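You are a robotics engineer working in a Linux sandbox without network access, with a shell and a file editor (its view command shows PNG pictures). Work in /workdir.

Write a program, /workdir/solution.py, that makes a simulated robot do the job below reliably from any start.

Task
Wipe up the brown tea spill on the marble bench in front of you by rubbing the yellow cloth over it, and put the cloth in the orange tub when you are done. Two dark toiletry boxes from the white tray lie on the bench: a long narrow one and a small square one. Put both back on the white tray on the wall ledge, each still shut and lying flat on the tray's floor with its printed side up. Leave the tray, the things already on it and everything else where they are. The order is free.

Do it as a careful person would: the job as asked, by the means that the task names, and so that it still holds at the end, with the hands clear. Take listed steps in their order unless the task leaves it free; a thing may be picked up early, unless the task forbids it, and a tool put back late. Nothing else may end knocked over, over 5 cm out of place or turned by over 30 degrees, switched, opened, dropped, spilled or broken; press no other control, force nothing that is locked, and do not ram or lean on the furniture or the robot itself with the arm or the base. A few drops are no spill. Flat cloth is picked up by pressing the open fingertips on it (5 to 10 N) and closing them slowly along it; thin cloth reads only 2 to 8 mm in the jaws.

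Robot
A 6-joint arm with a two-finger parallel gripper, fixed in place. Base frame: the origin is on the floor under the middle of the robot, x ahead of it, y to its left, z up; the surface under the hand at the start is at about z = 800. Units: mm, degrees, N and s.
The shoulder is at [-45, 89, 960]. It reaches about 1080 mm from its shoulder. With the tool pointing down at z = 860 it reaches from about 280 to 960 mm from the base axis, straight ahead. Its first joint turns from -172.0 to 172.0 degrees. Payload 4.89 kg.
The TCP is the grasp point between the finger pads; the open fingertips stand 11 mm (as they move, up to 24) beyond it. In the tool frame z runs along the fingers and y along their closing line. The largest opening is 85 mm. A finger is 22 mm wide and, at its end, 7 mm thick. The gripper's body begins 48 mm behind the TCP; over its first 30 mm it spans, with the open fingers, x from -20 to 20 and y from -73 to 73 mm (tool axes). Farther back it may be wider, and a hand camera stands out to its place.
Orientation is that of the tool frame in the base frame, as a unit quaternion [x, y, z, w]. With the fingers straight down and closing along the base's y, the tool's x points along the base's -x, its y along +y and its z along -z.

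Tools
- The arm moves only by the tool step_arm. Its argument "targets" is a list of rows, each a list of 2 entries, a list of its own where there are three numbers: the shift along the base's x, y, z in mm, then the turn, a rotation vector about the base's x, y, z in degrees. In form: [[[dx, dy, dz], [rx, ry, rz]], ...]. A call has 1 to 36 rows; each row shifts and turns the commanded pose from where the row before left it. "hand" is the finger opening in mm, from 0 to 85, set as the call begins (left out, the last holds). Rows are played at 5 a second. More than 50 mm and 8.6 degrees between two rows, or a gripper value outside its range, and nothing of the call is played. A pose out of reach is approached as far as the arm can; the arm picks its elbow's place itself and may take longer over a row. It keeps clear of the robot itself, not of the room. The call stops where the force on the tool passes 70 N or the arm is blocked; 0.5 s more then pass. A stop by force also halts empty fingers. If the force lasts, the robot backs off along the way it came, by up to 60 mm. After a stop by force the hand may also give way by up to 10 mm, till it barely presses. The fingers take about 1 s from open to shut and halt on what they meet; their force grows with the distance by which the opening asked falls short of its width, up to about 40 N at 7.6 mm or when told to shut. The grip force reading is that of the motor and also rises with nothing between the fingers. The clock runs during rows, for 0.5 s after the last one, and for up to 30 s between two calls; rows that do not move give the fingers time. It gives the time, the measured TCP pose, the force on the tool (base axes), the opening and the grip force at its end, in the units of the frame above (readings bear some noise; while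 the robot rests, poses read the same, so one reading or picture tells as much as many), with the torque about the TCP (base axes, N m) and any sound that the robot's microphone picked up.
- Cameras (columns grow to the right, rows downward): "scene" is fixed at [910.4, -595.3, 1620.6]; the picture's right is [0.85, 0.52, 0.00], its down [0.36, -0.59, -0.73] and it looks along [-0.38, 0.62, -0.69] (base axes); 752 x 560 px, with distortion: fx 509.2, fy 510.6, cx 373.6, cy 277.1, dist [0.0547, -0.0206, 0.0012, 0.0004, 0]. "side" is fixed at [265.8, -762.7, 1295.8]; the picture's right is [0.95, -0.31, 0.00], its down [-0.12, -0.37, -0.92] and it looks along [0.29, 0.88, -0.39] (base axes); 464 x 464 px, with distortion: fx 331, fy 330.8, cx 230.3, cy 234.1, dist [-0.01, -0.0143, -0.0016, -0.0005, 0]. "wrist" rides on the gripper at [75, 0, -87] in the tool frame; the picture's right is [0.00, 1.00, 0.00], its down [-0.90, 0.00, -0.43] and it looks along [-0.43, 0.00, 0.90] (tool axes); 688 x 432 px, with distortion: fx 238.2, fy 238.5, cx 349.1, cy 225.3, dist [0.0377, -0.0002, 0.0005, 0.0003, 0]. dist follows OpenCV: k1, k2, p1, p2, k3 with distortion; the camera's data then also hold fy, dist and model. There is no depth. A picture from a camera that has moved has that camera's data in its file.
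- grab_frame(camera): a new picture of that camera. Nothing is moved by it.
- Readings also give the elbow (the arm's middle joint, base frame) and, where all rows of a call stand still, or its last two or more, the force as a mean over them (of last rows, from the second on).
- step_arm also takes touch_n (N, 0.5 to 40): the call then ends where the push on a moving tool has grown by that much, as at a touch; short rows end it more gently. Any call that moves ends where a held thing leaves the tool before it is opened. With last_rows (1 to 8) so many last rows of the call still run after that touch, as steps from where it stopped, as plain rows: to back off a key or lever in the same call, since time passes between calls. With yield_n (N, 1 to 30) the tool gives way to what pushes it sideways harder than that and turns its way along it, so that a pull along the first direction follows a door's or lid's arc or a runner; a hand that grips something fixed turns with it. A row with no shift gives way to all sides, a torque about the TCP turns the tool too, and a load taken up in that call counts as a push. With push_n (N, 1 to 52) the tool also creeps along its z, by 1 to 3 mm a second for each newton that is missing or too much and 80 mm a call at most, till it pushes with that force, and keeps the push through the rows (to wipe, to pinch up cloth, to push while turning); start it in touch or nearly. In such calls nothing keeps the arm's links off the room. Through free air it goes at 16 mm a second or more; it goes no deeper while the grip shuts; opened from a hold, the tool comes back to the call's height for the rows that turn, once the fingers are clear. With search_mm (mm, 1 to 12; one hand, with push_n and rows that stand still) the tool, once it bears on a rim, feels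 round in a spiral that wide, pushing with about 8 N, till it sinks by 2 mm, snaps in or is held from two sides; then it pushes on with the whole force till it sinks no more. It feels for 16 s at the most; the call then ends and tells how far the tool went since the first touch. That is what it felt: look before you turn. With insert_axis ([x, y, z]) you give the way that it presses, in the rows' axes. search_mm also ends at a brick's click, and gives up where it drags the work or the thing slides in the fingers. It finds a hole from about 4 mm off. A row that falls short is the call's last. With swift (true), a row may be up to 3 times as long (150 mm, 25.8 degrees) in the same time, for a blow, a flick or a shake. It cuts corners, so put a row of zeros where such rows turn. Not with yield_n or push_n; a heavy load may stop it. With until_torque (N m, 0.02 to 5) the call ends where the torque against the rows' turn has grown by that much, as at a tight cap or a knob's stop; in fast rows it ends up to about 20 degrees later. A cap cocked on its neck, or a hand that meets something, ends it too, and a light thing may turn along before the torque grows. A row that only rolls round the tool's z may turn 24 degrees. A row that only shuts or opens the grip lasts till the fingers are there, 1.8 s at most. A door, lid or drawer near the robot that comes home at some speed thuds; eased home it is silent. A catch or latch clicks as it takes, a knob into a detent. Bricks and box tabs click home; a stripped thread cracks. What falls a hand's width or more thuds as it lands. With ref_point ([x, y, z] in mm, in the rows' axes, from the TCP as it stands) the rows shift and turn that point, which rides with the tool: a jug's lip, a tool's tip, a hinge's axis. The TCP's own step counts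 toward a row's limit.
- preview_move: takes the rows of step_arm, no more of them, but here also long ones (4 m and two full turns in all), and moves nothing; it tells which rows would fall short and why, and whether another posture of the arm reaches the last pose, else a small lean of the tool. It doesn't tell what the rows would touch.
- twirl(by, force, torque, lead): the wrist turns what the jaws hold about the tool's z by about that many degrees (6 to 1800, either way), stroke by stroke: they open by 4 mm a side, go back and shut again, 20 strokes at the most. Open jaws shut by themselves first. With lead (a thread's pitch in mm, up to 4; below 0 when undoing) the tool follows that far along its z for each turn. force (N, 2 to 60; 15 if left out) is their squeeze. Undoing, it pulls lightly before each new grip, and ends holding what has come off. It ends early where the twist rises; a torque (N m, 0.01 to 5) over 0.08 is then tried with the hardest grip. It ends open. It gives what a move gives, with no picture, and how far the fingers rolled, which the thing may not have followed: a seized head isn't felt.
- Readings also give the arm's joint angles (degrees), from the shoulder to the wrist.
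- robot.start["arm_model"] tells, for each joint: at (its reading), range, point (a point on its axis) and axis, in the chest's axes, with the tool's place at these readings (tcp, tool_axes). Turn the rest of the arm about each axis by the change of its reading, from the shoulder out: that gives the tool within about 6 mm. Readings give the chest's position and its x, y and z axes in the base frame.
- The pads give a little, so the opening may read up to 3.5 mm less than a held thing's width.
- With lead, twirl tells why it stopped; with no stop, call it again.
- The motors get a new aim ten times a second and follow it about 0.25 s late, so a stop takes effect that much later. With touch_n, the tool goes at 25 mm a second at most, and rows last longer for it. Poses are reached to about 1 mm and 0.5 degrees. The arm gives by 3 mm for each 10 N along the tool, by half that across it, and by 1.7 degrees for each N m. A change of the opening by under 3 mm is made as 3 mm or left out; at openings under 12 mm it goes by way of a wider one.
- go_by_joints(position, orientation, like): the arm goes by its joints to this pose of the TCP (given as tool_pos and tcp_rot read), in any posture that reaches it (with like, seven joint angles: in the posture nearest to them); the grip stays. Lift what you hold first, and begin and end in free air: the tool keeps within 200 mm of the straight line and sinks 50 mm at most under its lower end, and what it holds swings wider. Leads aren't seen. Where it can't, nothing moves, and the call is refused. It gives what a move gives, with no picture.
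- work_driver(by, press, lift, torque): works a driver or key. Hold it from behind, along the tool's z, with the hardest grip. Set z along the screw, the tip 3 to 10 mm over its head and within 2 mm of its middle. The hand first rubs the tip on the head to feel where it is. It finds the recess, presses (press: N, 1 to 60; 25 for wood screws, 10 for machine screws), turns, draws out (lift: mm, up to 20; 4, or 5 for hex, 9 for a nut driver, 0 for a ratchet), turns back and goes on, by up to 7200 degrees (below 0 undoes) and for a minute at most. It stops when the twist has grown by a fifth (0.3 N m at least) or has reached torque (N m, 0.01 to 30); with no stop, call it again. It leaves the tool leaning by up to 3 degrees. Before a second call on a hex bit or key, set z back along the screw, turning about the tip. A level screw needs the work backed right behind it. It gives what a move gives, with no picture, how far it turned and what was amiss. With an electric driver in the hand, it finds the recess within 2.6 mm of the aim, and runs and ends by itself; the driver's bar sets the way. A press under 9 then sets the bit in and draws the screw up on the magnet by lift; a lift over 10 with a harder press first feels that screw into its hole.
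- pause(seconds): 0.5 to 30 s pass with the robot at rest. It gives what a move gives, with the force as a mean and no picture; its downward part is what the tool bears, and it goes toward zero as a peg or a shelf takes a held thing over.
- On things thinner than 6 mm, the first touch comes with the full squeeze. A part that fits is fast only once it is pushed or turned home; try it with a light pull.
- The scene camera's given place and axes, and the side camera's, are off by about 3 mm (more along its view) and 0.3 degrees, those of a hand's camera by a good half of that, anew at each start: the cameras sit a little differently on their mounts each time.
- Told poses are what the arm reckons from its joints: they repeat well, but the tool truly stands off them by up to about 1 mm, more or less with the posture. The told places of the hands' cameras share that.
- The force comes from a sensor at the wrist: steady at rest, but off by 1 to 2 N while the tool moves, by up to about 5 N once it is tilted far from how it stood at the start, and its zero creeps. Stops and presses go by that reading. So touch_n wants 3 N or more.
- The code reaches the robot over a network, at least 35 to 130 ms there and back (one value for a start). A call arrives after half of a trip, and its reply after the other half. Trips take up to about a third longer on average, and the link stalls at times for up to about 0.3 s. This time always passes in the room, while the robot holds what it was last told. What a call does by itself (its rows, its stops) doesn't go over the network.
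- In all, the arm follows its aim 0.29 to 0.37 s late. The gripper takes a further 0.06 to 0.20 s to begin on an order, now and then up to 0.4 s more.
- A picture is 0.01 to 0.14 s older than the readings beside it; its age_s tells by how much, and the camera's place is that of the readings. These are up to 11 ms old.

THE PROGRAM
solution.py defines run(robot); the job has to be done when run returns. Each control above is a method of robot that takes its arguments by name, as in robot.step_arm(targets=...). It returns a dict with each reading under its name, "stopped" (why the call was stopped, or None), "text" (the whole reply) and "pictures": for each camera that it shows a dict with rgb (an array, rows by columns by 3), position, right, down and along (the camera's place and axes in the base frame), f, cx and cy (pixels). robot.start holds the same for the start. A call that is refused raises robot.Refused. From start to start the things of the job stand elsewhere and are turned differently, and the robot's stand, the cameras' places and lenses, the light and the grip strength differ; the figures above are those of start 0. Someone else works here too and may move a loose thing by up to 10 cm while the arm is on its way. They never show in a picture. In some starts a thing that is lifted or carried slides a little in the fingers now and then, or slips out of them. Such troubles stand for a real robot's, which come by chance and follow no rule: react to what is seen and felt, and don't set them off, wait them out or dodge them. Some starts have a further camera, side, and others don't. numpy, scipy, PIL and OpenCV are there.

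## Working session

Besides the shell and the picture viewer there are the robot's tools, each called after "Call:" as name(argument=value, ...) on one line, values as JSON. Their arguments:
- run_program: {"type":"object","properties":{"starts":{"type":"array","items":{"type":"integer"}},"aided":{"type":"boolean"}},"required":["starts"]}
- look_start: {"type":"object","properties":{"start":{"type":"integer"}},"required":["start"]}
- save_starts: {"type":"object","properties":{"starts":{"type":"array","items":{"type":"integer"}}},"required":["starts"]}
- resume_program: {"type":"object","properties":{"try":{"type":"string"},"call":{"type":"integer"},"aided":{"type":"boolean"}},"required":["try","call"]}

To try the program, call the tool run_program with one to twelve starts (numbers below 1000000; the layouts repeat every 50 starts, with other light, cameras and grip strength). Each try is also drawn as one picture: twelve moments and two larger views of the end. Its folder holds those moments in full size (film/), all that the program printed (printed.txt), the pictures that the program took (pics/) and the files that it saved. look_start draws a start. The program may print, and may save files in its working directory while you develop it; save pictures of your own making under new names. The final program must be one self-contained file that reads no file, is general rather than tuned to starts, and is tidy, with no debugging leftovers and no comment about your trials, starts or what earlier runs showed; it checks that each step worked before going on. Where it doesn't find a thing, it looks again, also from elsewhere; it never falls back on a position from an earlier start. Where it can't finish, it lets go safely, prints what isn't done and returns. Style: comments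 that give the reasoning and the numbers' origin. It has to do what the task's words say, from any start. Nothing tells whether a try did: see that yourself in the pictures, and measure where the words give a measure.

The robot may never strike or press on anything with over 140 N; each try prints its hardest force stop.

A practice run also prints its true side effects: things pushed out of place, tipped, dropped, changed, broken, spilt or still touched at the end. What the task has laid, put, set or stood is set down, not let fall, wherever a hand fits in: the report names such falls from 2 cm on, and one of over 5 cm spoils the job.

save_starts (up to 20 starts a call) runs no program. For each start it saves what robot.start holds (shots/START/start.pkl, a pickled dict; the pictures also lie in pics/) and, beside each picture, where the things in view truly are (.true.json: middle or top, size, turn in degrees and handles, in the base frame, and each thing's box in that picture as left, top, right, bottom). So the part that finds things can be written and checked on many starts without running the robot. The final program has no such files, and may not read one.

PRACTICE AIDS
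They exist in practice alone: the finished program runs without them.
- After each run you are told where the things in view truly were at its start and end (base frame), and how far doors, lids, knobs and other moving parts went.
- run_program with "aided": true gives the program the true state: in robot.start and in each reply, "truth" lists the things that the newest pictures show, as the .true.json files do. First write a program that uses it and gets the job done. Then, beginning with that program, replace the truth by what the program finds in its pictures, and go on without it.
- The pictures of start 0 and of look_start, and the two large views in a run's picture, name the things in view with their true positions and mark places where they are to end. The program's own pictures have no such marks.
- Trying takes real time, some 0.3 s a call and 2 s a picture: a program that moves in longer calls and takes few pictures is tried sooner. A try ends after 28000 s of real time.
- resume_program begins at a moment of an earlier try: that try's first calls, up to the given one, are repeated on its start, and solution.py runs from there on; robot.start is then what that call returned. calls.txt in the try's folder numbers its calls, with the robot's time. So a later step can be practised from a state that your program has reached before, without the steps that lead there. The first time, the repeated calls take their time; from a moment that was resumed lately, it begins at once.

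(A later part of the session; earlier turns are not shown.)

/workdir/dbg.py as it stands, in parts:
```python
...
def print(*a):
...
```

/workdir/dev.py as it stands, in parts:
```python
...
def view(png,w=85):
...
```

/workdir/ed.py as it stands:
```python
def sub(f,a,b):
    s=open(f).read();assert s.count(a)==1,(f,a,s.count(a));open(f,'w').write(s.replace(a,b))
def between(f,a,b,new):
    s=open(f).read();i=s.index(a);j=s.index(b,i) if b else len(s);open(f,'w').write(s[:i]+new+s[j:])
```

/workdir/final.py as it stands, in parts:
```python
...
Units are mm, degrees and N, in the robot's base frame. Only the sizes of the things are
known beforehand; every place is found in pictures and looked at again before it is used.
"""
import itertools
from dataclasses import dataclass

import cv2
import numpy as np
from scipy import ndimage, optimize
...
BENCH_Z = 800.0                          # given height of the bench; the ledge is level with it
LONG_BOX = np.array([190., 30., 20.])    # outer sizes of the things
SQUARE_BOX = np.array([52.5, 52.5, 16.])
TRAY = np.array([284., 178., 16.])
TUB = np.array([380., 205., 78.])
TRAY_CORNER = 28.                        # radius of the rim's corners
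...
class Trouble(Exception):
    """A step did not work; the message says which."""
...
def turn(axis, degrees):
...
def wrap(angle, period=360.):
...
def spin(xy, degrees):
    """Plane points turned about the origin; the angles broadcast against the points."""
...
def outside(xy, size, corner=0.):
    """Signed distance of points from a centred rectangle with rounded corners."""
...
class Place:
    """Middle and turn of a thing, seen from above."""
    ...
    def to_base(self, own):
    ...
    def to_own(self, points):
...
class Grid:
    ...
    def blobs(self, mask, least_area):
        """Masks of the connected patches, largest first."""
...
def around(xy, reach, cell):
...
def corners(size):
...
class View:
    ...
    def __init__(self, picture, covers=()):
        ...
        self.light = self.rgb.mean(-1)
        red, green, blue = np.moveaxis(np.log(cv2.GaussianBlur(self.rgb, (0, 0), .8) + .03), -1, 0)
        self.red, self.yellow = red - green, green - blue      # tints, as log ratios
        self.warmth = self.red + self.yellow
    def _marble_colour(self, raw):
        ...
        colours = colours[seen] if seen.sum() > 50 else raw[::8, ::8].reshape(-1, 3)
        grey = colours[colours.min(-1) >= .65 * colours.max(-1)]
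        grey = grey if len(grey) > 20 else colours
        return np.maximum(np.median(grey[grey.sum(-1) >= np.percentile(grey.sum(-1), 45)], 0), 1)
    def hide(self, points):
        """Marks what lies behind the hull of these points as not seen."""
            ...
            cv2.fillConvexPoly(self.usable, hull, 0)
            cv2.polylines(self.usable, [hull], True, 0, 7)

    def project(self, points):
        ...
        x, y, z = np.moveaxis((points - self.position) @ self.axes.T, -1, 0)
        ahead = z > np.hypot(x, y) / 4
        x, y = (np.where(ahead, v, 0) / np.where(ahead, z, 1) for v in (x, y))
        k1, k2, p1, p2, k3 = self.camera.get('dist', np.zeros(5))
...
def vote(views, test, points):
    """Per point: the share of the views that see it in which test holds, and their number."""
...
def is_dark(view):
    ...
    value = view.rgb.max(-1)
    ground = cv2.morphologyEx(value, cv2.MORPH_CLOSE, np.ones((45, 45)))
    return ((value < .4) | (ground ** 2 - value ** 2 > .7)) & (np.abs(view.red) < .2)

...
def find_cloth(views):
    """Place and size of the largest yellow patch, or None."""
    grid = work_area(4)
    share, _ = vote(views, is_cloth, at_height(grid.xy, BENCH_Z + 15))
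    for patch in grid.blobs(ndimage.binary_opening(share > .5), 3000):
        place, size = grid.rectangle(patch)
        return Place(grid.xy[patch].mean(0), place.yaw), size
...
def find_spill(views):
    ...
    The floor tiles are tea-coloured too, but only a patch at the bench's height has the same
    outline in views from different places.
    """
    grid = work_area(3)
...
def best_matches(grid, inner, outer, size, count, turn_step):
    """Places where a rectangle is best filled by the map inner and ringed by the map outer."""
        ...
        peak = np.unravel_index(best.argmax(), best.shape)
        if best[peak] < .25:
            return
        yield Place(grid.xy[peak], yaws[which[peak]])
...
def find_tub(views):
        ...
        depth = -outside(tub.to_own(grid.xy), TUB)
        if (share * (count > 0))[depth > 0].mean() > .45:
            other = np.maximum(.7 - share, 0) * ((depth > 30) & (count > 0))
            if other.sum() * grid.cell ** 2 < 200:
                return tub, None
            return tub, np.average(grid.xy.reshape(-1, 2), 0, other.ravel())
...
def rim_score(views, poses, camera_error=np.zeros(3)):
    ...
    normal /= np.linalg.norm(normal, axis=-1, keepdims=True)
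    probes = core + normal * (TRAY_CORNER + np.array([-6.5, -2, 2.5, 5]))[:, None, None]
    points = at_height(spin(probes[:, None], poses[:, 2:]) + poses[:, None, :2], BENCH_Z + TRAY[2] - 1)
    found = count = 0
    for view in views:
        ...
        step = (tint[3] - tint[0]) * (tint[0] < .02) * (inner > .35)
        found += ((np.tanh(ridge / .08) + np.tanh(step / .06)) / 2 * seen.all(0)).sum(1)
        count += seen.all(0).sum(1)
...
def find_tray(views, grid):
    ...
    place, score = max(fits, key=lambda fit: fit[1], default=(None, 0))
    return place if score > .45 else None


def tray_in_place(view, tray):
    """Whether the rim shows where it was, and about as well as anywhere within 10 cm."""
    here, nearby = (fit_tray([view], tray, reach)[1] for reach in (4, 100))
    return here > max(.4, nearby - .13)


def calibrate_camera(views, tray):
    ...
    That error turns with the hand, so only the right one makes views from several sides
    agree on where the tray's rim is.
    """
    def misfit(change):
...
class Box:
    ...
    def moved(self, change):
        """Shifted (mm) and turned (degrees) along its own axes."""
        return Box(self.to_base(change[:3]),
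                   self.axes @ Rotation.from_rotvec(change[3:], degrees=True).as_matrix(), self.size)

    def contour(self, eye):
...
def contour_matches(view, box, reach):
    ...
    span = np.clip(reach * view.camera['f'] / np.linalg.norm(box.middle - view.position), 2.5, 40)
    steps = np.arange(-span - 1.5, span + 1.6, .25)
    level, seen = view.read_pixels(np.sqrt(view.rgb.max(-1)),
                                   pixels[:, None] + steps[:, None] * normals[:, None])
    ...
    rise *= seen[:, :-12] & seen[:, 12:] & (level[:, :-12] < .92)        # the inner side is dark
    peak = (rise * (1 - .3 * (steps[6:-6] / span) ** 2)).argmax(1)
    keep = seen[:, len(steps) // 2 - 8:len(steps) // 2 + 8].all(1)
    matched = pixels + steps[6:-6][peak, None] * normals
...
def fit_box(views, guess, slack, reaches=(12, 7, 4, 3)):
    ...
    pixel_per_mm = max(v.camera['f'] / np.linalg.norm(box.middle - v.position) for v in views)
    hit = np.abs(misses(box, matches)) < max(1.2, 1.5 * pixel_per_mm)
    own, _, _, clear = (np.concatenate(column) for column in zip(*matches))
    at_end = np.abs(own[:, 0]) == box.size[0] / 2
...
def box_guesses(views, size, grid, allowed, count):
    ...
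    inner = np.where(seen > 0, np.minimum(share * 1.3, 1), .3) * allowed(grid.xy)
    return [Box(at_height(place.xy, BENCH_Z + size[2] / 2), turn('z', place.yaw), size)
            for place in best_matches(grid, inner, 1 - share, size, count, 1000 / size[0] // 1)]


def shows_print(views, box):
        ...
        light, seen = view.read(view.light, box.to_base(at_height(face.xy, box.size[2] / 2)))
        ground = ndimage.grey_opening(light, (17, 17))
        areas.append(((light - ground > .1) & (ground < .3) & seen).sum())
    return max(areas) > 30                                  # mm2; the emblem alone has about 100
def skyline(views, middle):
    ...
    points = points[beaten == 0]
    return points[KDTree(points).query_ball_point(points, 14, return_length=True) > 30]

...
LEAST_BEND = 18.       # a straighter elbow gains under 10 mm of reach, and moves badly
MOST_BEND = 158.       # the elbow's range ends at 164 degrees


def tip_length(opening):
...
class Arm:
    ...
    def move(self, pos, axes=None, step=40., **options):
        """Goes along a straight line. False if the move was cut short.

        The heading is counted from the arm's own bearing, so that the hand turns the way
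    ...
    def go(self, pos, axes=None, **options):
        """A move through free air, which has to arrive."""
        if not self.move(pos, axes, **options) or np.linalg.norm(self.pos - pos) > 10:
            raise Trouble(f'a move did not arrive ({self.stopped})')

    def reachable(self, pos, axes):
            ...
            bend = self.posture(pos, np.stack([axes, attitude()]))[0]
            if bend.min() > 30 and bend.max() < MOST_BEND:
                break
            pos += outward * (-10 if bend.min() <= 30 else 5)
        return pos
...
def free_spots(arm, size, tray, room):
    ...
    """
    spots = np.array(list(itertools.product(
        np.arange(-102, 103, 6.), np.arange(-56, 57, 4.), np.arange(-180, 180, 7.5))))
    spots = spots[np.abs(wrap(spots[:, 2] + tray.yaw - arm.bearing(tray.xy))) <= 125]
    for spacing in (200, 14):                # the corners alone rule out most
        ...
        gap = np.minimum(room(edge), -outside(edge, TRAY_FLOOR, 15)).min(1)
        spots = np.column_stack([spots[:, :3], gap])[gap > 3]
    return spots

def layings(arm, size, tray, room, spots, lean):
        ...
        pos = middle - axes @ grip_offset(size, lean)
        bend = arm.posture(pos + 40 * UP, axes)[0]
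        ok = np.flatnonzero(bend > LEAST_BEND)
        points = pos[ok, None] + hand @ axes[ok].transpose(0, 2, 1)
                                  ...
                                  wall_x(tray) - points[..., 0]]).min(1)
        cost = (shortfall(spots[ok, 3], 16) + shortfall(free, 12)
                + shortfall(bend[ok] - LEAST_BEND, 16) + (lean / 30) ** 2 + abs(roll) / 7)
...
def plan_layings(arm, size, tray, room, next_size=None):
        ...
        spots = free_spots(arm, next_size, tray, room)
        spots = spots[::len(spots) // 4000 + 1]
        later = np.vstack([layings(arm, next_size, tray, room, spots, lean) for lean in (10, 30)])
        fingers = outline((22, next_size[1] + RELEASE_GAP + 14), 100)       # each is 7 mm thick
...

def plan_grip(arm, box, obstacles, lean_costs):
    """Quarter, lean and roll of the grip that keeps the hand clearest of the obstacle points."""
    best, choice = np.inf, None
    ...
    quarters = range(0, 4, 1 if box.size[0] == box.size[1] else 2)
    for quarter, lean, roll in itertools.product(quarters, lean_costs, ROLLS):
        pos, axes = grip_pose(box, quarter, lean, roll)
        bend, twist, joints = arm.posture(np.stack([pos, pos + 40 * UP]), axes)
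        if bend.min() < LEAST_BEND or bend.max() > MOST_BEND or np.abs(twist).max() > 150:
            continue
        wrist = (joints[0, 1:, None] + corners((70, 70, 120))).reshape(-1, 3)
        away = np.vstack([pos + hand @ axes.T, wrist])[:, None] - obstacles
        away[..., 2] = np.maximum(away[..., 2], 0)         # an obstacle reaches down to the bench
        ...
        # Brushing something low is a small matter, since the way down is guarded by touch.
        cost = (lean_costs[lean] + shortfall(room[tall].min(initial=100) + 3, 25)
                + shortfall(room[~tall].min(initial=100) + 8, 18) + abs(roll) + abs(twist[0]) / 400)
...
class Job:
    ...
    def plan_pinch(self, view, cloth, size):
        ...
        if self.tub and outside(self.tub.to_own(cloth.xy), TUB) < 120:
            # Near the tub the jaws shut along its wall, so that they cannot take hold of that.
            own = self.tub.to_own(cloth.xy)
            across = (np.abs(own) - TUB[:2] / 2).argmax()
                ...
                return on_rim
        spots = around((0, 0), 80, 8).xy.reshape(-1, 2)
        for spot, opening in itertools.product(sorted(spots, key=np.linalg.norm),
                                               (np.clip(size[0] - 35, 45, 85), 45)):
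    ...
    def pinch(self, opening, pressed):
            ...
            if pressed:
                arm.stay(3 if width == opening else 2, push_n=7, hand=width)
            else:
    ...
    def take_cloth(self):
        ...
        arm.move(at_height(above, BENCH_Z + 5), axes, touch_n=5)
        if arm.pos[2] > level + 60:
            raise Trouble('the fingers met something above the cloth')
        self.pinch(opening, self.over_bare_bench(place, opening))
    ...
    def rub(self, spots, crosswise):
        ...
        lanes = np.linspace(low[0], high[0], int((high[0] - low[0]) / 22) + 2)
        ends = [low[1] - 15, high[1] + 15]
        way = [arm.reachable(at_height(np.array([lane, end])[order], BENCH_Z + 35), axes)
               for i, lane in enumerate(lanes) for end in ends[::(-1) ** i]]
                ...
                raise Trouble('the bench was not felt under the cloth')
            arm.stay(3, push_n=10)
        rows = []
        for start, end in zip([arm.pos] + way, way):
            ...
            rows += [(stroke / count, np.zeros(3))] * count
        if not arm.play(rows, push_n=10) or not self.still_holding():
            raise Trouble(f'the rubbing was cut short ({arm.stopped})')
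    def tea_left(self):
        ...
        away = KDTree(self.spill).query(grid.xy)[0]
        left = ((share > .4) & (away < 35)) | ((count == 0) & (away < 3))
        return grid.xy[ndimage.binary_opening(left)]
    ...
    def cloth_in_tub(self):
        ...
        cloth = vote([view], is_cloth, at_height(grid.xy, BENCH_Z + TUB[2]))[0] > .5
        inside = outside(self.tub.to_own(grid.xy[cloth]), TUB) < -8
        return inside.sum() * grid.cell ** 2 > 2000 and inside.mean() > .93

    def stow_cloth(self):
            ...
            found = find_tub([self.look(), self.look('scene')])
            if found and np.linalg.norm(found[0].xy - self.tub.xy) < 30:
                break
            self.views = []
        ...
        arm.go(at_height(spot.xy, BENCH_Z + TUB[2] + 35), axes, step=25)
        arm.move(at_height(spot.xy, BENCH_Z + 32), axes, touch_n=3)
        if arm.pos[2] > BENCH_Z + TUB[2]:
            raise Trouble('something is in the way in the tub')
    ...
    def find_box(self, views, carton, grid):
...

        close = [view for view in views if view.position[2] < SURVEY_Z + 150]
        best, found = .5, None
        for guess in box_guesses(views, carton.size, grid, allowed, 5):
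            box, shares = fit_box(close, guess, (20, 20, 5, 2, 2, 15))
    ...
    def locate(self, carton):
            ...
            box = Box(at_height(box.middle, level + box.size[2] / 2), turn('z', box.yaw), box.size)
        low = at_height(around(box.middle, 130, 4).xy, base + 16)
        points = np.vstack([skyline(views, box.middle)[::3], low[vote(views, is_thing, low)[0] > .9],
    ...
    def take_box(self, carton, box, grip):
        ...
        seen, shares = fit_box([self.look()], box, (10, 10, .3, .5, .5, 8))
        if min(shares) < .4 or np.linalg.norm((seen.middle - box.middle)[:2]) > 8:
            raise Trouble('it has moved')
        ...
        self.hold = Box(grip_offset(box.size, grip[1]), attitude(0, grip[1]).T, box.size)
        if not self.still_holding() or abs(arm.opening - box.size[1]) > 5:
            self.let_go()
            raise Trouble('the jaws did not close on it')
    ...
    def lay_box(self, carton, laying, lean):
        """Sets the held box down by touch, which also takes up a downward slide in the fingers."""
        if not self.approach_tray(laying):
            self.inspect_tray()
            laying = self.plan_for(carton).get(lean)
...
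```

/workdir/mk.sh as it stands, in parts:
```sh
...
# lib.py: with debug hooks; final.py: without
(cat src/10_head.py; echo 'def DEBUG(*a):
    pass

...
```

```bash
cd /workdir && grep -B3 -A2 'did not arrive' runs/018_start104/log.txt | cut -c1-140; python - <<'EOF'
from ed import *
f='src/50_job.py'
between(f,'    def free_hand','    # ---- the cloth','''    def free_hand(self):
        """After trouble: lifts the hand, and sets down what it still holds where that came from."""
        arm = self.arm
        for _ in range(3):
            arm.stay(2)                                    # the jaws get time to shut if empty
            if self.held and not self.still_holding():
                self.held.last_seen, self.held = arm.pos[:2], None
            if arm.pos[2] < CLUTTER_TOP:
                arm.move(arm.pos + HOVER * UP, step=15)
            if not self.held:
                return
            pos, axes = self.taken_from
            try:
                self.travel(pos + HOVER * UP, axes)
                break
            except Trouble as trouble:
                print(f'taking the {self.held.name} back: {trouble}')
        self.lower_to_touch(at_height(arm.pos, pos[2] - 5))
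        self.let_go()

''')
EOF
./mk.sh; awk 'length>100{print FILENAME": "FNR": "$0}' src/*.py | grep -v DEBUG
```

```text
4 {'hand': 24.0} -> 56.2 [382.4, -195.1, 826.9] [0.6, 0.2, 1.9] w28.5 f22.9 b148  
4 {} -> 57.8 [381.0, -194.2, 872.1] [0.4, 0.6, 0.3] w28.5 f22.6 b145  
6 {} -> 59.7 [321.4, -151.8, 872.0] [1.2, 0.5, 0.1] w28.5 f23.2 b159  
! long box: a move did not arrive (None)
2 {} -> 60.8 [321.5, -151.9, 872.0] [1.0, 0.7, 0.1] w28.5 f22.7 b159  
3 {} -> 62.1 [321.5, -151.8, 917.2] [0.5, 0.7, -0.4] w28.5 f23.2 b154  
lines 1363 long [345, 449, 460, 709, 724, 951, 955, 1117, 1191, 1246, 1327]
src/25_find.py: 136:     points = at_height(spin(probes[:, None], poses[:, 2:]) + poses[:, None, :2], BENCH_Z + TRAY[2] - 1)
src/25_find.py: 241:                    self.axes @ Rotation.from_rotvec(change[3:], degrees=True).as_matrix(), self.size)
src/25_find.py: 252:                 edge[:, along], edge[:, a], edge[:, b] = np.linspace(-.85, .85, count), sign_a, sign_b
src/30_arm.py: 143:         """The point nearest to pos, at its height, where the arm is neither stretched nor folded."""
src/30_arm.py: 158:             joints = [self.shoulder - 200 * UP, self.shoulder, *self.posture(self.pos, self.axes)[2],
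src/50_job.py: 71:             view.hide(self.arm.pos + self.hold.to_base(corners(self.hold.size + 4)) @ self.arm.axes.T)
src/50_job.py: 75:         """A picture from above xy, or as near as the arm gets. This lean keeps the fingers aside."""
src/50_job.py: 238:         views = [self.look_down(middle + (0, side), CLUTTER_TOP + 120, lean=0) for side in (-70, 70)]
src/50_job.py: 315:         stations = [((-90, 50), -60, 0), ((-150, 150), 0, 5), ((-150, -150), 0, 5), ((-90, -50), 60, 0)]
src/50_job.py: 372:         points = np.vstack([skyline(views, box.middle)[::3], low[vote(views, is_thing, low)[0] > .9],
src/50_job.py: 458:         grip = plan_grip(self.arm, box, obstacles, {lean: plan.cost for lean, plan in plans.items()})
```

```bash
cd /workdir && cp -r src src_bak && python - <<'EOF'
from ed import *
f='src/10_head.py'
sub(f,'''known beforehand; every place is found in pictures and looked at again before it is used.
"""''','''known beforehand; every place is found in pictures and looked at again before it is used.

The hand camera surveys the bench, since the fixed one is coarse and often hidden by the arm.
There is no depth: pictures are laid onto planes of known height, and known shapes are fitted
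to several views. The tray lies at the edge of the arm's reach, so where a box is to lie is
planned first, and the box is then gripped with the lean that the hand will need there.
"""''')
sub(f,'# outer sizes of the things','# measured outer sizes of the things')

f='src/20_view.py'
sub(f,"        red, green, blue = np.moveaxis(np.log(cv2.GaussianBlur(self.rgb, (0, 0), .8) + .03), -1, 0)\n",
"        # The blur and the offset keep grain from tinting dark pixels.\n        red, green, blue = np.moveaxis(np.log(cv2.GaussianBlur(self.rgb, (0, 0), .8) + .03), -1, 0)\n")
sub(f,"        grey = colours[colours.min(-1) >= .65 * colours.max(-1)]\n","        grey = colours[colours.min(-1) >= .65 * colours.max(-1)]       # allows a strong cast\n")
sub(f,"            cv2.polylines(self.usable, [hull], True, 0, 7)\n","            cv2.polylines(self.usable, [hull], True, 0, 7)             # and its blurred edge\n")
sub(f,"        ahead = z > np.hypot(x, y) / 4\n","        ahead = z > np.hypot(x, y) / 4             # within 76 degrees: wider than any of the lenses\n")

f='src/25_find.py'
sub(f,"    ground = cv2.morphologyEx(value, cv2.MORPH_CLOSE, np.ones((45, 45)))\n","    ground = cv2.morphologyEx(value, cv2.MORPH_CLOSE, np.ones((45, 45)))    # wider than a box\n")
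sub(f,"    for patch in grid.blobs(ndimage.binary_opening(share > .5), 3000):\n","    for patch in grid.blobs(ndimage.binary_opening(share > .5), 3000):      # a fifth of its area\n")
sub(f,'"""Place and size of the largest yellow patch, or None."""','"""Place and size of the largest yellow patch, or None. The folded cloth is 15 mm thick."""')
sub(f,"    outline in views from different places.\n","    outline in views from different places. Patches under 15 cm2 are stains in the stone.\n")
sub(f,"        if best[peak] < .25:\n","        if best[peak] < .25:                               # half filled times half ringed\n")
sub(f,'''        if (share * (count > 0))[depth > 0].mean() > .45:
            other =''','''        if (share * (count > 0))[depth > 0].mean() > .45:  # bottle, cloth and arm may hide half
            other =''')
sub(f,"            if other.sum() * grid.cell ** 2 < 200:\n","            if other.sum() * grid.cell ** 2 < 200:         # mm2, far less than the bottle covers\n")
between(f,"    probes = core + normal","    found = count = 0",'''    across = np.array([-6.5, -2, 2.5, 5])        # from its edge: inner slope, crest, twice outside
    probes = core + normal * (TRAY_CORNER + across)[:, None, None]
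    points = at_height(spin(probes[:, None], poses[:, 2:]) + poses[:, None, :2],
                       BENCH_Z + TRAY[2] - 1)
''')
sub(f,"        found += ((np.tanh(ridge","        # Scaled by the rim's own contrast, so that no stronger edge counts for more.\n        found += ((np.tanh(ridge")
sub(f,"    return place if score > .45 else None\n","    return place if score > .45 else None                  # about half of the rim\n")
sub(f,'''    """Whether the rim shows where it was, and about as well as anywhere within 10 cm."""
''','''    """Whether the rim shows where it was, and about as well as anywhere within 10 cm.

    A tray slid along its length still matches with its sides, but loses about .15 an end.
    """
''')
sub(f,"    agree on where the tray's rim is.\n","    agree on where the tray's rim is. It is given as about 2 mm, so the fit is drawn gently\n    towards none, and a result of over 9 mm is not believed.\n")
sub(f,'''        return Box(self.to_base(change[:3]),
                   self.axes @ Rotation.from_rotvec(change[3:], degrees=True).as_matrix(), self.size)
''','''        turned = Rotation.from_rotvec(change[3:], degrees=True).as_matrix()
        return Box(self.to_base(change[:3]), self.axes @ turned, self.size)
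''')
sub(f,"                edge[:, along], edge[:, a], edge[:, b] = np.linspace(-.85, .85, count), sign_a, sign_b\n",
"                edge[:, along] = np.linspace(-.85, .85, count)         # corners are blurred\n                edge[:, a], edge[:, b] = sign_a, sign_b\n")
sub(f,"    steps = np.arange(-span - 1.5, span + 1.6, .25)\n","    # Quarter-pixel samples, with 6 to spare at either end for the blur of an edge.\n    steps = np.arange(-span - 1.5, span + 1.6, .25)\n")
sub(f,"    peak = (rise * (1 - .3 * (steps[6:-6] / span) ** 2)).argmax(1)\n","    peak = (rise * (1 - .3 * (steps[6:-6] / span) ** 2)).argmax(1)       # nearer is likelier\n")
sub(f,"    hit = np.abs(misses(box, matches)) < max(1.2, 1.5 * pixel_per_mm)\n","    hit = np.abs(misses(box, matches)) < max(1.2, 1.5 * pixel_per_mm)    # blur, or pose error\n")
sub(f,'''    return [Box(at_height(place.xy, BENCH_Z + size[2] / 2), turn('z', place.yaw), size)
            for place in best_matches(grid, inner, 1 - share, size, count, 1000 / size[0] // 1)]
''','''    turn_step = 1000 // size[0]                            # shifts its ends by about 9 mm
    return [Box(at_height(place.xy, BENCH_Z + size[2] / 2), turn('z', place.yaw), size)
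            for place in best_matches(grid, inner, 1 - share, size, count, turn_step)]
''')
sub(f,"        ground = ndimage.grey_opening(light, (17, 17))\n","        ground = ndimage.grey_opening(light, (17, 17))      # wider than the emblem\n")
sub(f,"    return points[KDTree(points)","    # A real edge gives a dense line of points; lone ones are chance.\n    return points[KDTree(points)")

f='src/30_arm.py'
sub(f,'"""The point nearest to pos, at its height, where the arm is neither stretched nor folded."""','"""The nearest point at the height of pos where the arm is neither stretched nor folded."""')
sub(f,'''            joints = [self.shoulder - 200 * UP, self.shoulder, *self.posture(self.pos, self.axes)[2],
                      self.pos - 120 * self.axes[:, 2]]
''','''            # The links, from the foot to the flange, are up to 120 mm thick.
            joints = [self.shoulder - 200 * UP, self.shoulder,
                      *self.posture(self.pos, self.axes)[2], self.pos - 120 * self.axes[:, 2]]
''')
sub(f,"            if bend.min() > 30 and bend.max() < MOST_BEND:","            if bend.min() > EASY_BEND and bend.max() < MOST_BEND:")
sub(f,"-10 if bend.min() <= 30 else 5","-10 if bend.min() <= EASY_BEND else 5")
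sub(f,"MOST_BEND = 158. ","EASY_BEND = 30.        # leaves some 30 mm of reach to spare for turning the hand on the way\nMOST_BEND = 158. ")
sub(f,'''        """A move through free air, which has to arrive."""
        if not self.move(pos, axes, **options) or np.linalg.norm(self.pos - pos) > 10:
            raise Trouble(f'a move did not arrive ({self.stopped})')
''','''        """A move through free air, which has to arrive; the arm may still lag by a few mm."""
        if not self.move(pos, axes, **options) or np.linalg.norm(self.pos - pos) > 10:
            raise Trouble(f'a move did not arrive ({self.stopped or "out of reach"})')
''')
sub(f,'''        """Goes along a straight line. False if the move was cut short.
''','''        """Goes along a straight line, step mm to a row. False if the move was cut short.
''')

f='src/40_plan.py'
sub(f,'''    spots = np.array(list(itertools.product(
        np.arange(-102''','''    spots = np.array(list(itertools.product(     # as far out as a box's middle can lie
        np.arange(-102''')
sub(f,"    spots = spots[np.abs(wrap(spots[:, 2]","    # Turned farther than this, the hand would have its camera at the wall.\n    spots = spots[np.abs(wrap(spots[:, 2]")
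sub(f,"        spots = np.column_stack([spots[:, :3], gap])[gap > 3]\n","        spots = np.column_stack([spots[:, :3], gap])[gap > 3]      # errors of camera and arm\n")
sub(f,"        cost = (shortfall(spots[ok, 3], 16)","        # The clearances wanted are four to five times the error of a laying.\n        cost = (shortfall(spots[ok, 3], 16)")
sub(f,"        spots = spots[::len(spots) // 4000 + 1]\n","        spots = spots[::len(spots) // 4000 + 1]                             # a sample will do\n")
sub(f,"        bend = arm.posture(pos + 40 * UP, axes)[0]\n","        bend = arm.posture(pos + 40 * UP, axes)[0]                       # it comes from above\n")
sub(f,"np.abs(twist).max() > 150:","np.abs(twist).max() > MOST_TWIST:")
sub('src/30_arm.py',"ends at 164 degrees\n","ends at 164 degrees\nMOST_TWIST = 150.      # keeps the last joint well inside its range\n")
sub(f,"        wrist = (joints[0, 1:, None] + corners((70, 70, 120))).reshape(-1, 3)\n","        wrist = (joints[0, 1:, None] + corners((70, 70, 120))).reshape(-1, 3)      # the housings\n")

f='src/50_job.py'
sub(f,"            view.hide(self.arm.pos + self.hold.to_base(corners(self.hold.size + 4)) @ self.arm.axes.T)\n",
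"            box = self.hold.to_base(corners(self.hold.size + 4))\n            view.hide(self.arm.pos + box @ self.arm.axes.T)\n")
sub(f,'"""A picture from above xy, or as near as the arm gets. This lean keeps the fingers aside."""','"""A picture from above xy, or as near as the arm gets; the lean keeps the fingers aside."""')
sub(f,"        views = [self.look_down(middle + (0, side), CLUTTER_TOP + 120, lean=0) for side in (-70, 70)]\n",
"        views = [self.look_down(middle + (0, side), CLUTTER_TOP + 120, lean=0)\n                 for side in (-70, 70)]\n")
sub(f,"        stations = [((-90, 50), -60, 0), ((-150, 150), 0, 5), ((-150, -150), 0, 5), ((-90, -50), 60, 0)]\n",
"        stations = [((-90, 50), -60, 0), ((-150, 150), 0, 5),\n                    ((-150, -150), 0, 5), ((-90, -50), 60, 0)]\n")
sub(f,'''        points = np.vstack([skyline(views, box.middle)[::3], low[vote(views, is_thing, low)[0] > .9],
''','''        points = np.vstack([skyline(views, box.middle)[::3],
                            low[vote(views, is_thing, low)[0] > .9],
''')
sub(f,"        grip = plan_grip(self.arm, box, obstacles, {lean: plan.cost for lean, plan in plans.items()})\n","        grip = plan_grip(self.arm, box, obstacles, plans)\n")
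g='src/40_plan.py'
sub(g,'''def plan_grip(arm, box, obstacles, lean_costs):
    """Quarter, lean and roll of the grip that keeps the hand clearest of the obstacle points."""''','''def plan_grip(arm, box, obstacles, plans):
    """Quarter, lean and roll of a grip that suits a laying and keeps clear of the obstacles."""''')
sub(g,"itertools.product(quarters, lean_costs, ROLLS)","itertools.product(quarters, plans, ROLLS)")
sub(g,"lean_costs[lean] +","plans[lean].cost +")
EOF
./mk.sh; sed -n '/^# -* the job/,$p' final.py | sed -n '1,135p'
```

```text
lines 1389 long []
# ------------------------------------------------------------------------------- the job

CLUTTER_TOP = BENCH_Z + 150     # the measuring jug, 145 mm, is the tallest thing on the bench
BOTTLE_TOP = BENCH_Z + 255      # the spray bottle that stands in the tub
SURVEY_Z = BENCH_Z + 330        # the hand clears the bottle, and its camera sees across the bench
CARRY_Z = CLUTTER_TOP + 45      # fingertips and a held box end up to 30 mm under the TCP
CLOTH_HANG = 105.               # how far the gathered cloth hangs under the TCP
HOVER = 45.                     # fingertips and a held box are then above the low things
TRIES = 6                       # a slip and a moved thing may use up two each


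@dataclass
class Item:
    """Something to be picked up, and what is known of it."""
    name: str
    grip: float                 # the opening to ask for
    size: np.ndarray = None
    last_seen: np.ndarray = None
    laid: Place = None          # where it was set down, in the tray's frame


class Job:
    """The steps of the job. Each raises Trouble unless it sees that it has worked."""

    def __init__(self, robot):
        self.arm = Arm(robot)
        self.troubles = (Trouble, robot.Refused, ValueError)     # the last: a fit with no points
        self.cloth = Item('yellow cloth', 0.)
        # About 5 mm under their widths gives some 15 N; the full grip would crush the card.
        self.cartons = [Item('long box', 24., LONG_BOX), Item('square box', 48., SQUARE_BOX)]
        self.views = []                       # the newest survey
        self.room = None                      # distance from the other things on the bench
        self.tub = self.bottle = self.spill = None
        self.tray, self.tray_lost = None, True
        self.tray_views = None                # close views, while they are up to date
        self.tray_things = None               # distance from what lay on the tray to begin with
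        self.held = self.taken_from = None    # an Item, and the tool's pose when it was gripped
        self.hold = None                      # a held box, in the tool frame

    # ---- getting about

    def safe_height(self, goal):
        """The height at which the hand and its load clear everything on the way to a goal."""
        level = CARRY_Z + (CLOTH_HANG - 30 if self.held is self.cloth else 0)
        way = np.linspace(self.arm.pos[:2], goal[:2], 30)
        if self.tub is None or (self.bottle is not None      # 190: both their radii, and a margin
                                and np.linalg.norm(way - self.bottle, axis=1).min() < 190):
            level += BOTTLE_TOP - CLUTTER_TOP
        return level

    def travel(self, pos, axes, **options):
        """Goes up over the clutter, across, and down to a pose."""
        arm, level = self.arm, self.safe_height(pos)
        if arm.pos[2] < level - 5:
            arm.go(arm.reachable(at_height(arm.pos, level), arm.axes), step=30)
        if pos[2] < level - 5:
            over = arm.reachable(at_height(pos, level), axes)
            if np.linalg.norm(over - arm.pos) > 5 or np.abs(axes - arm.axes).max() > .03:
                arm.go(over, axes, **options)
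            # An empty hand goes down between things, so it feels its way.
            arm.go(pos, axes, step=25, **options, **({} if self.held else {'touch_n': 6}))
        else:
            arm.go(pos, axes, **options)

    def look(self, camera='wrist'):
        """A new picture, in which a held thing is masked out."""
        view = self.arm.look(camera)
        if self.held is self.cloth:
            view.usable[ndimage.binary_dilation(is_cloth(view), iterations=5)] = 0
        elif self.held:
            box = self.hold.to_base(corners(self.hold.size + 4))
            view.hide(self.arm.pos + box @ self.arm.axes.T)
        return view

    def look_down(self, xy, z, heading=0., lean=-10.):
        """A picture from above xy, or as near as the arm gets; the lean keeps the fingers aside."""
        axes = attitude(heading, lean)
        pos = at_height(np.asarray(xy)[:2] - (axes @ CAMERA)[:2], z)
        self.travel(self.arm.reachable(pos, axes), axes, **({} if self.held else {'hand': 85}))
        return self.look()

    def survey(self, wide=False):
        """Looks over the bench from several places; wide takes others, over the ledge too."""
        stations = [(400, -220), (400, 120), (400, 460)]
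        if wide:
            stations = [(330, -330), (330, 0), (330, 300), (330, 600),
                        (620, 380), (760, 130), (620, -50), (760, -230)]
        if self.arm.pos[1] > 120:
            stations.reverse()
        self.views = [self.look('scene')] + [self.look_down(xy, SURVEY_Z) for xy in stations]
        self.views.append(self.look('scene'))          # the arm hides other things by now
        self.tub, self.bottle = find_tub(self.views) or (None, None)
        self.room = self.room or room_on_bench(self.views, self.tub)

    def search(self, name, find):
        """What find sees in the survey; failing that in a new one, then in one from elsewhere."""
        for wide in (None, False, True):
            if wide is not None:
                self.survey(wide)
            found = find(self.views) if self.views else None
            if found is not None:
                return found
        raise Missing(f'the {name} is nowhere to be seen')

    def lower_to_touch(self, pos, axes=None, step=3.):
        """Sinks towards pos; True if something was met on the way."""
        return not self.arm.move(pos, axes, step=step, touch_n=4)

    def still_holding(self):
        """Empty jaws reach the opening asked for, and do not squeeze."""
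        return self.arm.opening > self.held.grip + 1.2 and self.arm.squeeze > 4

    def let_go(self):
        """Opens the jaws and lifts them clear."""
        self.arm.stay(4, hand=85 if self.held is self.cloth else self.held.size[1] + RELEASE_GAP)
        self.held.last_seen, self.held = self.arm.pos[:2], None
        self.arm.move(self.arm.pos + HOVER * UP, step=12)

    def free_hand(self):
        """After trouble: lifts the hand, and sets down what it still holds where that came from."""
        arm = self.arm
        for _ in range(3):
            arm.stay(2)                                    # the jaws get time to shut if empty
            if self.held and not self.still_holding():
                self.held.last_seen, self.held = arm.pos[:2], None
            if arm.pos[2] < CLUTTER_TOP:
                arm.move(arm.pos + HOVER * UP, step=15)
            if not self.held:
                return
            pos, axes = self.taken_from
            try:
                self.travel(pos + HOVER * UP, axes)
                break
            except Trouble as trouble:
                print(f'taking the {self.held.name} back: {trouble}')
```

```bash
cd /workdir && python - <<'EOF'
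from ed import *
f='src/50_job.py'
sub(f,'''        """Looks over the bench from several places; wide takes others, over the ledge too."""
''','''        """Looks over the bench from several places; wide takes others, over the ledge too.

        A picture spans about 1100 mm along y, so most points show from two of the stations.
        """
''')
sub(f,"        return not self.arm.move(pos, axes, step=step, touch_n=4)\n","        return not self.arm.move(pos, axes, step=step, touch_n=4)    # the sensor is off by 1 to 2\n")
sub(f,'"""Empty jaws reach the opening asked for, and do not squeeze."""','"""Empty jaws reach the opening asked for to about 1 mm, and do not squeeze."""')
sub(f,"            # Near the tub the jaws shut along its wall, so that they cannot take hold of that.\n","            # Within the hand's radius of the tub, the jaws shut along its wall: else they\n            # might take hold of that.\n")
sub(f,"        spots = around((0, 0), 80, 8).xy.reshape(-1, 2)\n        for spot, opening","        # From the middle outwards: a wide pinch with both tips well on the cloth, else a narrow.\n        spots = around((0, 0), 80, 8).xy.reshape(-1, 2)\n        for spot, opening")
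sub(f,"        if arm.pos[2] > level + 60:\n","        if arm.pos[2] > level + 60:                        # crumpled, it stands 45 mm high\n")
sub(f,"        ends = [low[1] - 15, high[1] + 15]\n","        ends = [low[1] - 15, high[1] + 15]                 # it turns round beyond the tea\n")
sub(f,"            arm.stay(3, push_n=10)\n","            arm.stay(3, push_n=RUB_FORCE)\n")
sub(f,"arm.play(rows, push_n=10)","arm.play(rows, push_n=RUB_FORCE)")
sub(f,"push_n=7, hand=width","push_n=PINCH_FORCE, hand=width")
sub(f,"TRIES = 6 ","PINCH_FORCE = 7.                # the middle of the 5 to 10 N given for flat cloth\nRUB_FORCE = 10.                 # a hand's light press; the weakest grip still drags the cloth\nTRIES = 6 ")
sub(f,"        left = ((share > .4)","        # Tea may have been smeared out by a stroke's width.\n        left = ((share > .4)")
sub(f,"        inside = outside(self.tub.to_own(grid.xy[cloth]), TUB) < -8\n","        inside = outside(self.tub.to_own(grid.xy[cloth]), TUB) < -8        # the rim's width\n")
sub(f,"self.tub.xy) < 30:\n","self.tub.xy) < 30:   # the room to spare\n")
sub(f,"        arm.move(at_height(spot.xy, BENCH_Z + 32), axes, touch_n=3)\n","        arm.move(at_height(spot.xy, BENCH_Z + 32), axes, touch_n=3)        # tips at its floor\n")
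sub(f,"        close = [view for view in views if view.position[2] < SURVEY_Z + 150]\n        best, found = .5, None\n","        close = [view for view in views if view.position[2] < SURVEY_Z + 150]      # the hand's\n        best, found = .5, None                # half of its ends and of its sides have to show\n")
sub(f,"        low = at_height(around(box.middle, 130, 4)","        # Obstacles are upper edges, plain things that every view shows there, and the wall.\n        low = at_height(around(box.middle, 130, 4)")
sub(f,"        if min(shares) < .4 or np.linalg","        # Up to 8 mm it still lies between the open jaws; a finger may hide some of its edges.\n        if min(shares) < .4 or np.linalg")
sub(f,"abs(arm.opening - box.size[1]) > 5:\n","abs(arm.opening - box.size[1]) > 5:     # the pads give 3.5\n")
sub(f,"            self.approach_tray(laying)\n","            self.approach_tray(laying)        # the four close views count for more than these\n")
EOF
./mk.sh; sed -n '/# ---- the cloth/,/# ---- the tray and/p' final.py | head -120
```

```text
lines 1399 long []
    # ---- the cloth

    def over_bare_bench(self, place, opening):
        """Whether no other thing lies where the fingers, 22 by 7 mm each, would sweep."""
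        return self.room(place.to_base(outline((opening + 14, 22), 10))).min() > 8

    def plan_pinch(self, view, cloth, size):
        """Place (the jaws shut along its own x), level and opening that take only the cloth."""
        yaw = cloth.yaw
        if self.tub and outside(self.tub.to_own(cloth.xy), TUB) < 120:
            # Within the hand's radius of the tub, the jaws shut along its wall: else they
            # might take hold of that.
            own = self.tub.to_own(cloth.xy)
            across = (np.abs(own) - TUB[:2] / 2).argmax()
            own[across] = np.sign(own[across]) * (TUB[across] / 2 - 5)
            yaw = self.tub.yaw + 90 * (across == 0)
            on_rim = Place(self.tub.to_base(own), yaw), BENCH_Z + TUB[2], 60
            if cloth_covers(view, *on_rim):
                return on_rim
        # From the middle outwards: a wide pinch with both tips well on the cloth, else a narrow.
        spots = around((0, 0), 80, 8).xy.reshape(-1, 2)
        for spot, opening in itertools.product(sorted(spots, key=np.linalg.norm),
                                               (np.clip(size[0] - 35, 45, 85), 45)):
            place = Place(cloth.xy + spot, yaw)
            by_wall = self.tub and abs(outside(self.tub.to_own(place.xy), TUB)) < 26
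            if (self.over_bare_bench(place, opening) and not by_wall
                    and cloth_covers(view, place, BENCH_Z, opening, .85)):
                return place, BENCH_Z, opening
        return Place(cloth.xy, yaw), BENCH_Z, 60

    def pinch(self, opening, pressed):
        """Shuts the jaws along the cloth, in steps so that they go slowly.

        Pressed fingertips gather what lies under the cloth as well; unpressed, they skim it.
        """
        arm = self.arm
        tips = arm.pos + (10 - tip_length(opening)) * UP   # a touch dents it by about 10 mm
        for width in np.linspace(opening, 0, 5):
            if pressed:
                arm.stay(3 if width == opening else 2, push_n=PINCH_FORCE, hand=width)
            else:
                arm.move(tips + tip_length(width) * UP, step=2, hand=width)
        arm.stay(1)

    def take_cloth(self):
        """Pinches the cloth up, as near to its middle as may be."""
        arm = self.arm
        if self.cloth.last_seen is None:
            self.cloth.last_seen = self.search(self.cloth.name, find_cloth)[0].xy
        view = self.look_down(self.cloth.last_seen, SURVEY_Z - 30)
        found = find_cloth([view])
        if found is None:
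            self.cloth.last_seen, self.views = None, []
            raise Trouble('the cloth is not where it was last seen')
        self.cloth.last_seen = found[0].xy
        place, level, opening = self.plan_pinch(view, *found)
        axes = arm.facing(place)
        above = arm.reachable(at_height(place.xy, level + 85), axes)
        self.travel(above, axes, hand=opening)
        if not cloth_covers(self.look(), Place(above[:2], place.yaw), level, opening):
            raise Trouble('the cloth has moved')
        arm.move(at_height(above, BENCH_Z + 5), axes, touch_n=5)
        if arm.pos[2] > level + 60:                        # crumpled, it stands 45 mm high
            raise Trouble('the fingers met something above the cloth')
        self.pinch(opening, self.over_bare_bench(place, opening))
        self.held, self.taken_from = self.cloth, (arm.pos, axes)
        if arm.opening > 30:                               # its gathered layers read about 20 mm
            self.let_go()
            raise Trouble('the jaws caught more than the cloth')
        arm.go(above + 40 * UP, axes, step=20)
        if not self.still_holding():
            raise Trouble('the cloth did not come up')

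    def rub(self, spots, crosswise):
        """Rubs over the spots in overlapping strokes along y, or along x."""
        arm, axes = self.arm, attitude()
        order = slice(None, None, -1 if crosswise else 1)
        low, high = spots.min(0)[order], spots.max(0)[order]
        # The cloth is pressed down over some 30 mm, under the fingertips.
        lanes = np.linspace(low[0], high[0], int((high[0] - low[0]) / 22) + 2)
        ends = [low[1] - 15, high[1] + 15]                 # it turns round beyond the tea
        way = [arm.reachable(at_height(np.array([lane, end])[order], BENCH_Z + 35), axes)
               for i, lane in enumerate(lanes) for end in ends[::(-1) ** i]]
        if arm.pos[2] > BENCH_Z + 60:
            self.travel(at_height(way[0], BENCH_Z + 75), axes)
            if not self.lower_to_touch(at_height(way[0], BENCH_Z + 15), axes, step=10):
                raise Trouble('the bench was not felt under the cloth')
            arm.stay(3, push_n=RUB_FORCE)
        rows = []
        for start, end in zip([arm.pos] + way, way):
            stroke = at_height(end - start, 0)
            count = int(np.linalg.norm(stroke) / 15) + 1                  # up to 75 mm/s
            rows += [(stroke / count, np.zeros(3))] * count
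        if not arm.play(rows, push_n=RUB_FORCE) or not self.still_holding():
            raise Trouble(f'the rubbing was cut short ({arm.stopped})')

    def tea_left(self):
        """Points of the spill and its surroundings that still show tea, or were not seen."""
        middle = self.spill.mean(0)
        grid = around(middle, np.ptp(self.spill, axis=0) / 2 + 40, 2)
        # Two views, since the lamp's glare may hide a patch in one.
        views = [self.look_down(middle + (0, side), CLUTTER_TOP + 120, lean=0)
                 for side in (-70, 70)]
        share, count = vote(views, is_tea, at_height(grid.xy, BENCH_Z))
        away = KDTree(self.spill).query(grid.xy)[0]
        # Tea may have been smeared out by a stroke's width.
        left = ((share > .4) & (away < 35)) | ((count == 0) & (away < 3))
        return grid.xy[ndimage.binary_opening(left)]

    def wipe(self):
        if self.spill is None:
            self.spill = self.search('spill', find_spill)
        if not self.held:
            self.take_cloth()
        spots = self.spill
        for _ in range(3):
            for crosswise in (False, True, False):         # a single pass leaves a faint film
                self.rub(spots, crosswise)
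            spots = self.tea_left()
            if not len(spots):
```

```bash
cd /workdir && python - <<'EOF'
from ed import *
f='src/50_job.py'
sub(f,"        return Place(cloth.xy, yaw), BENCH_Z, 60\n","        return Place(cloth.xy, yaw), BENCH_Z, 60           # it lies on something: see pinch\n")
sub(f,"    def wipe(self):\n",'    def wipe(self):\n        """Rubs until no tea shows, and ends holding the cloth."""\n')
sub(f,"# a single pass leaves a faint film","# crosswise too, to leave no streaks")
EOF
./mk.sh && cp final.py solution.py && grep -ciE 'debug|trial|start [0-9]' solution.py; grep -nE '^\s*$' -c solution.py; python -m pyflakes solution.py 2>&1 | head
```

```text
lines 1400 long []
0
223
python3.13: No module named pyflakes
```

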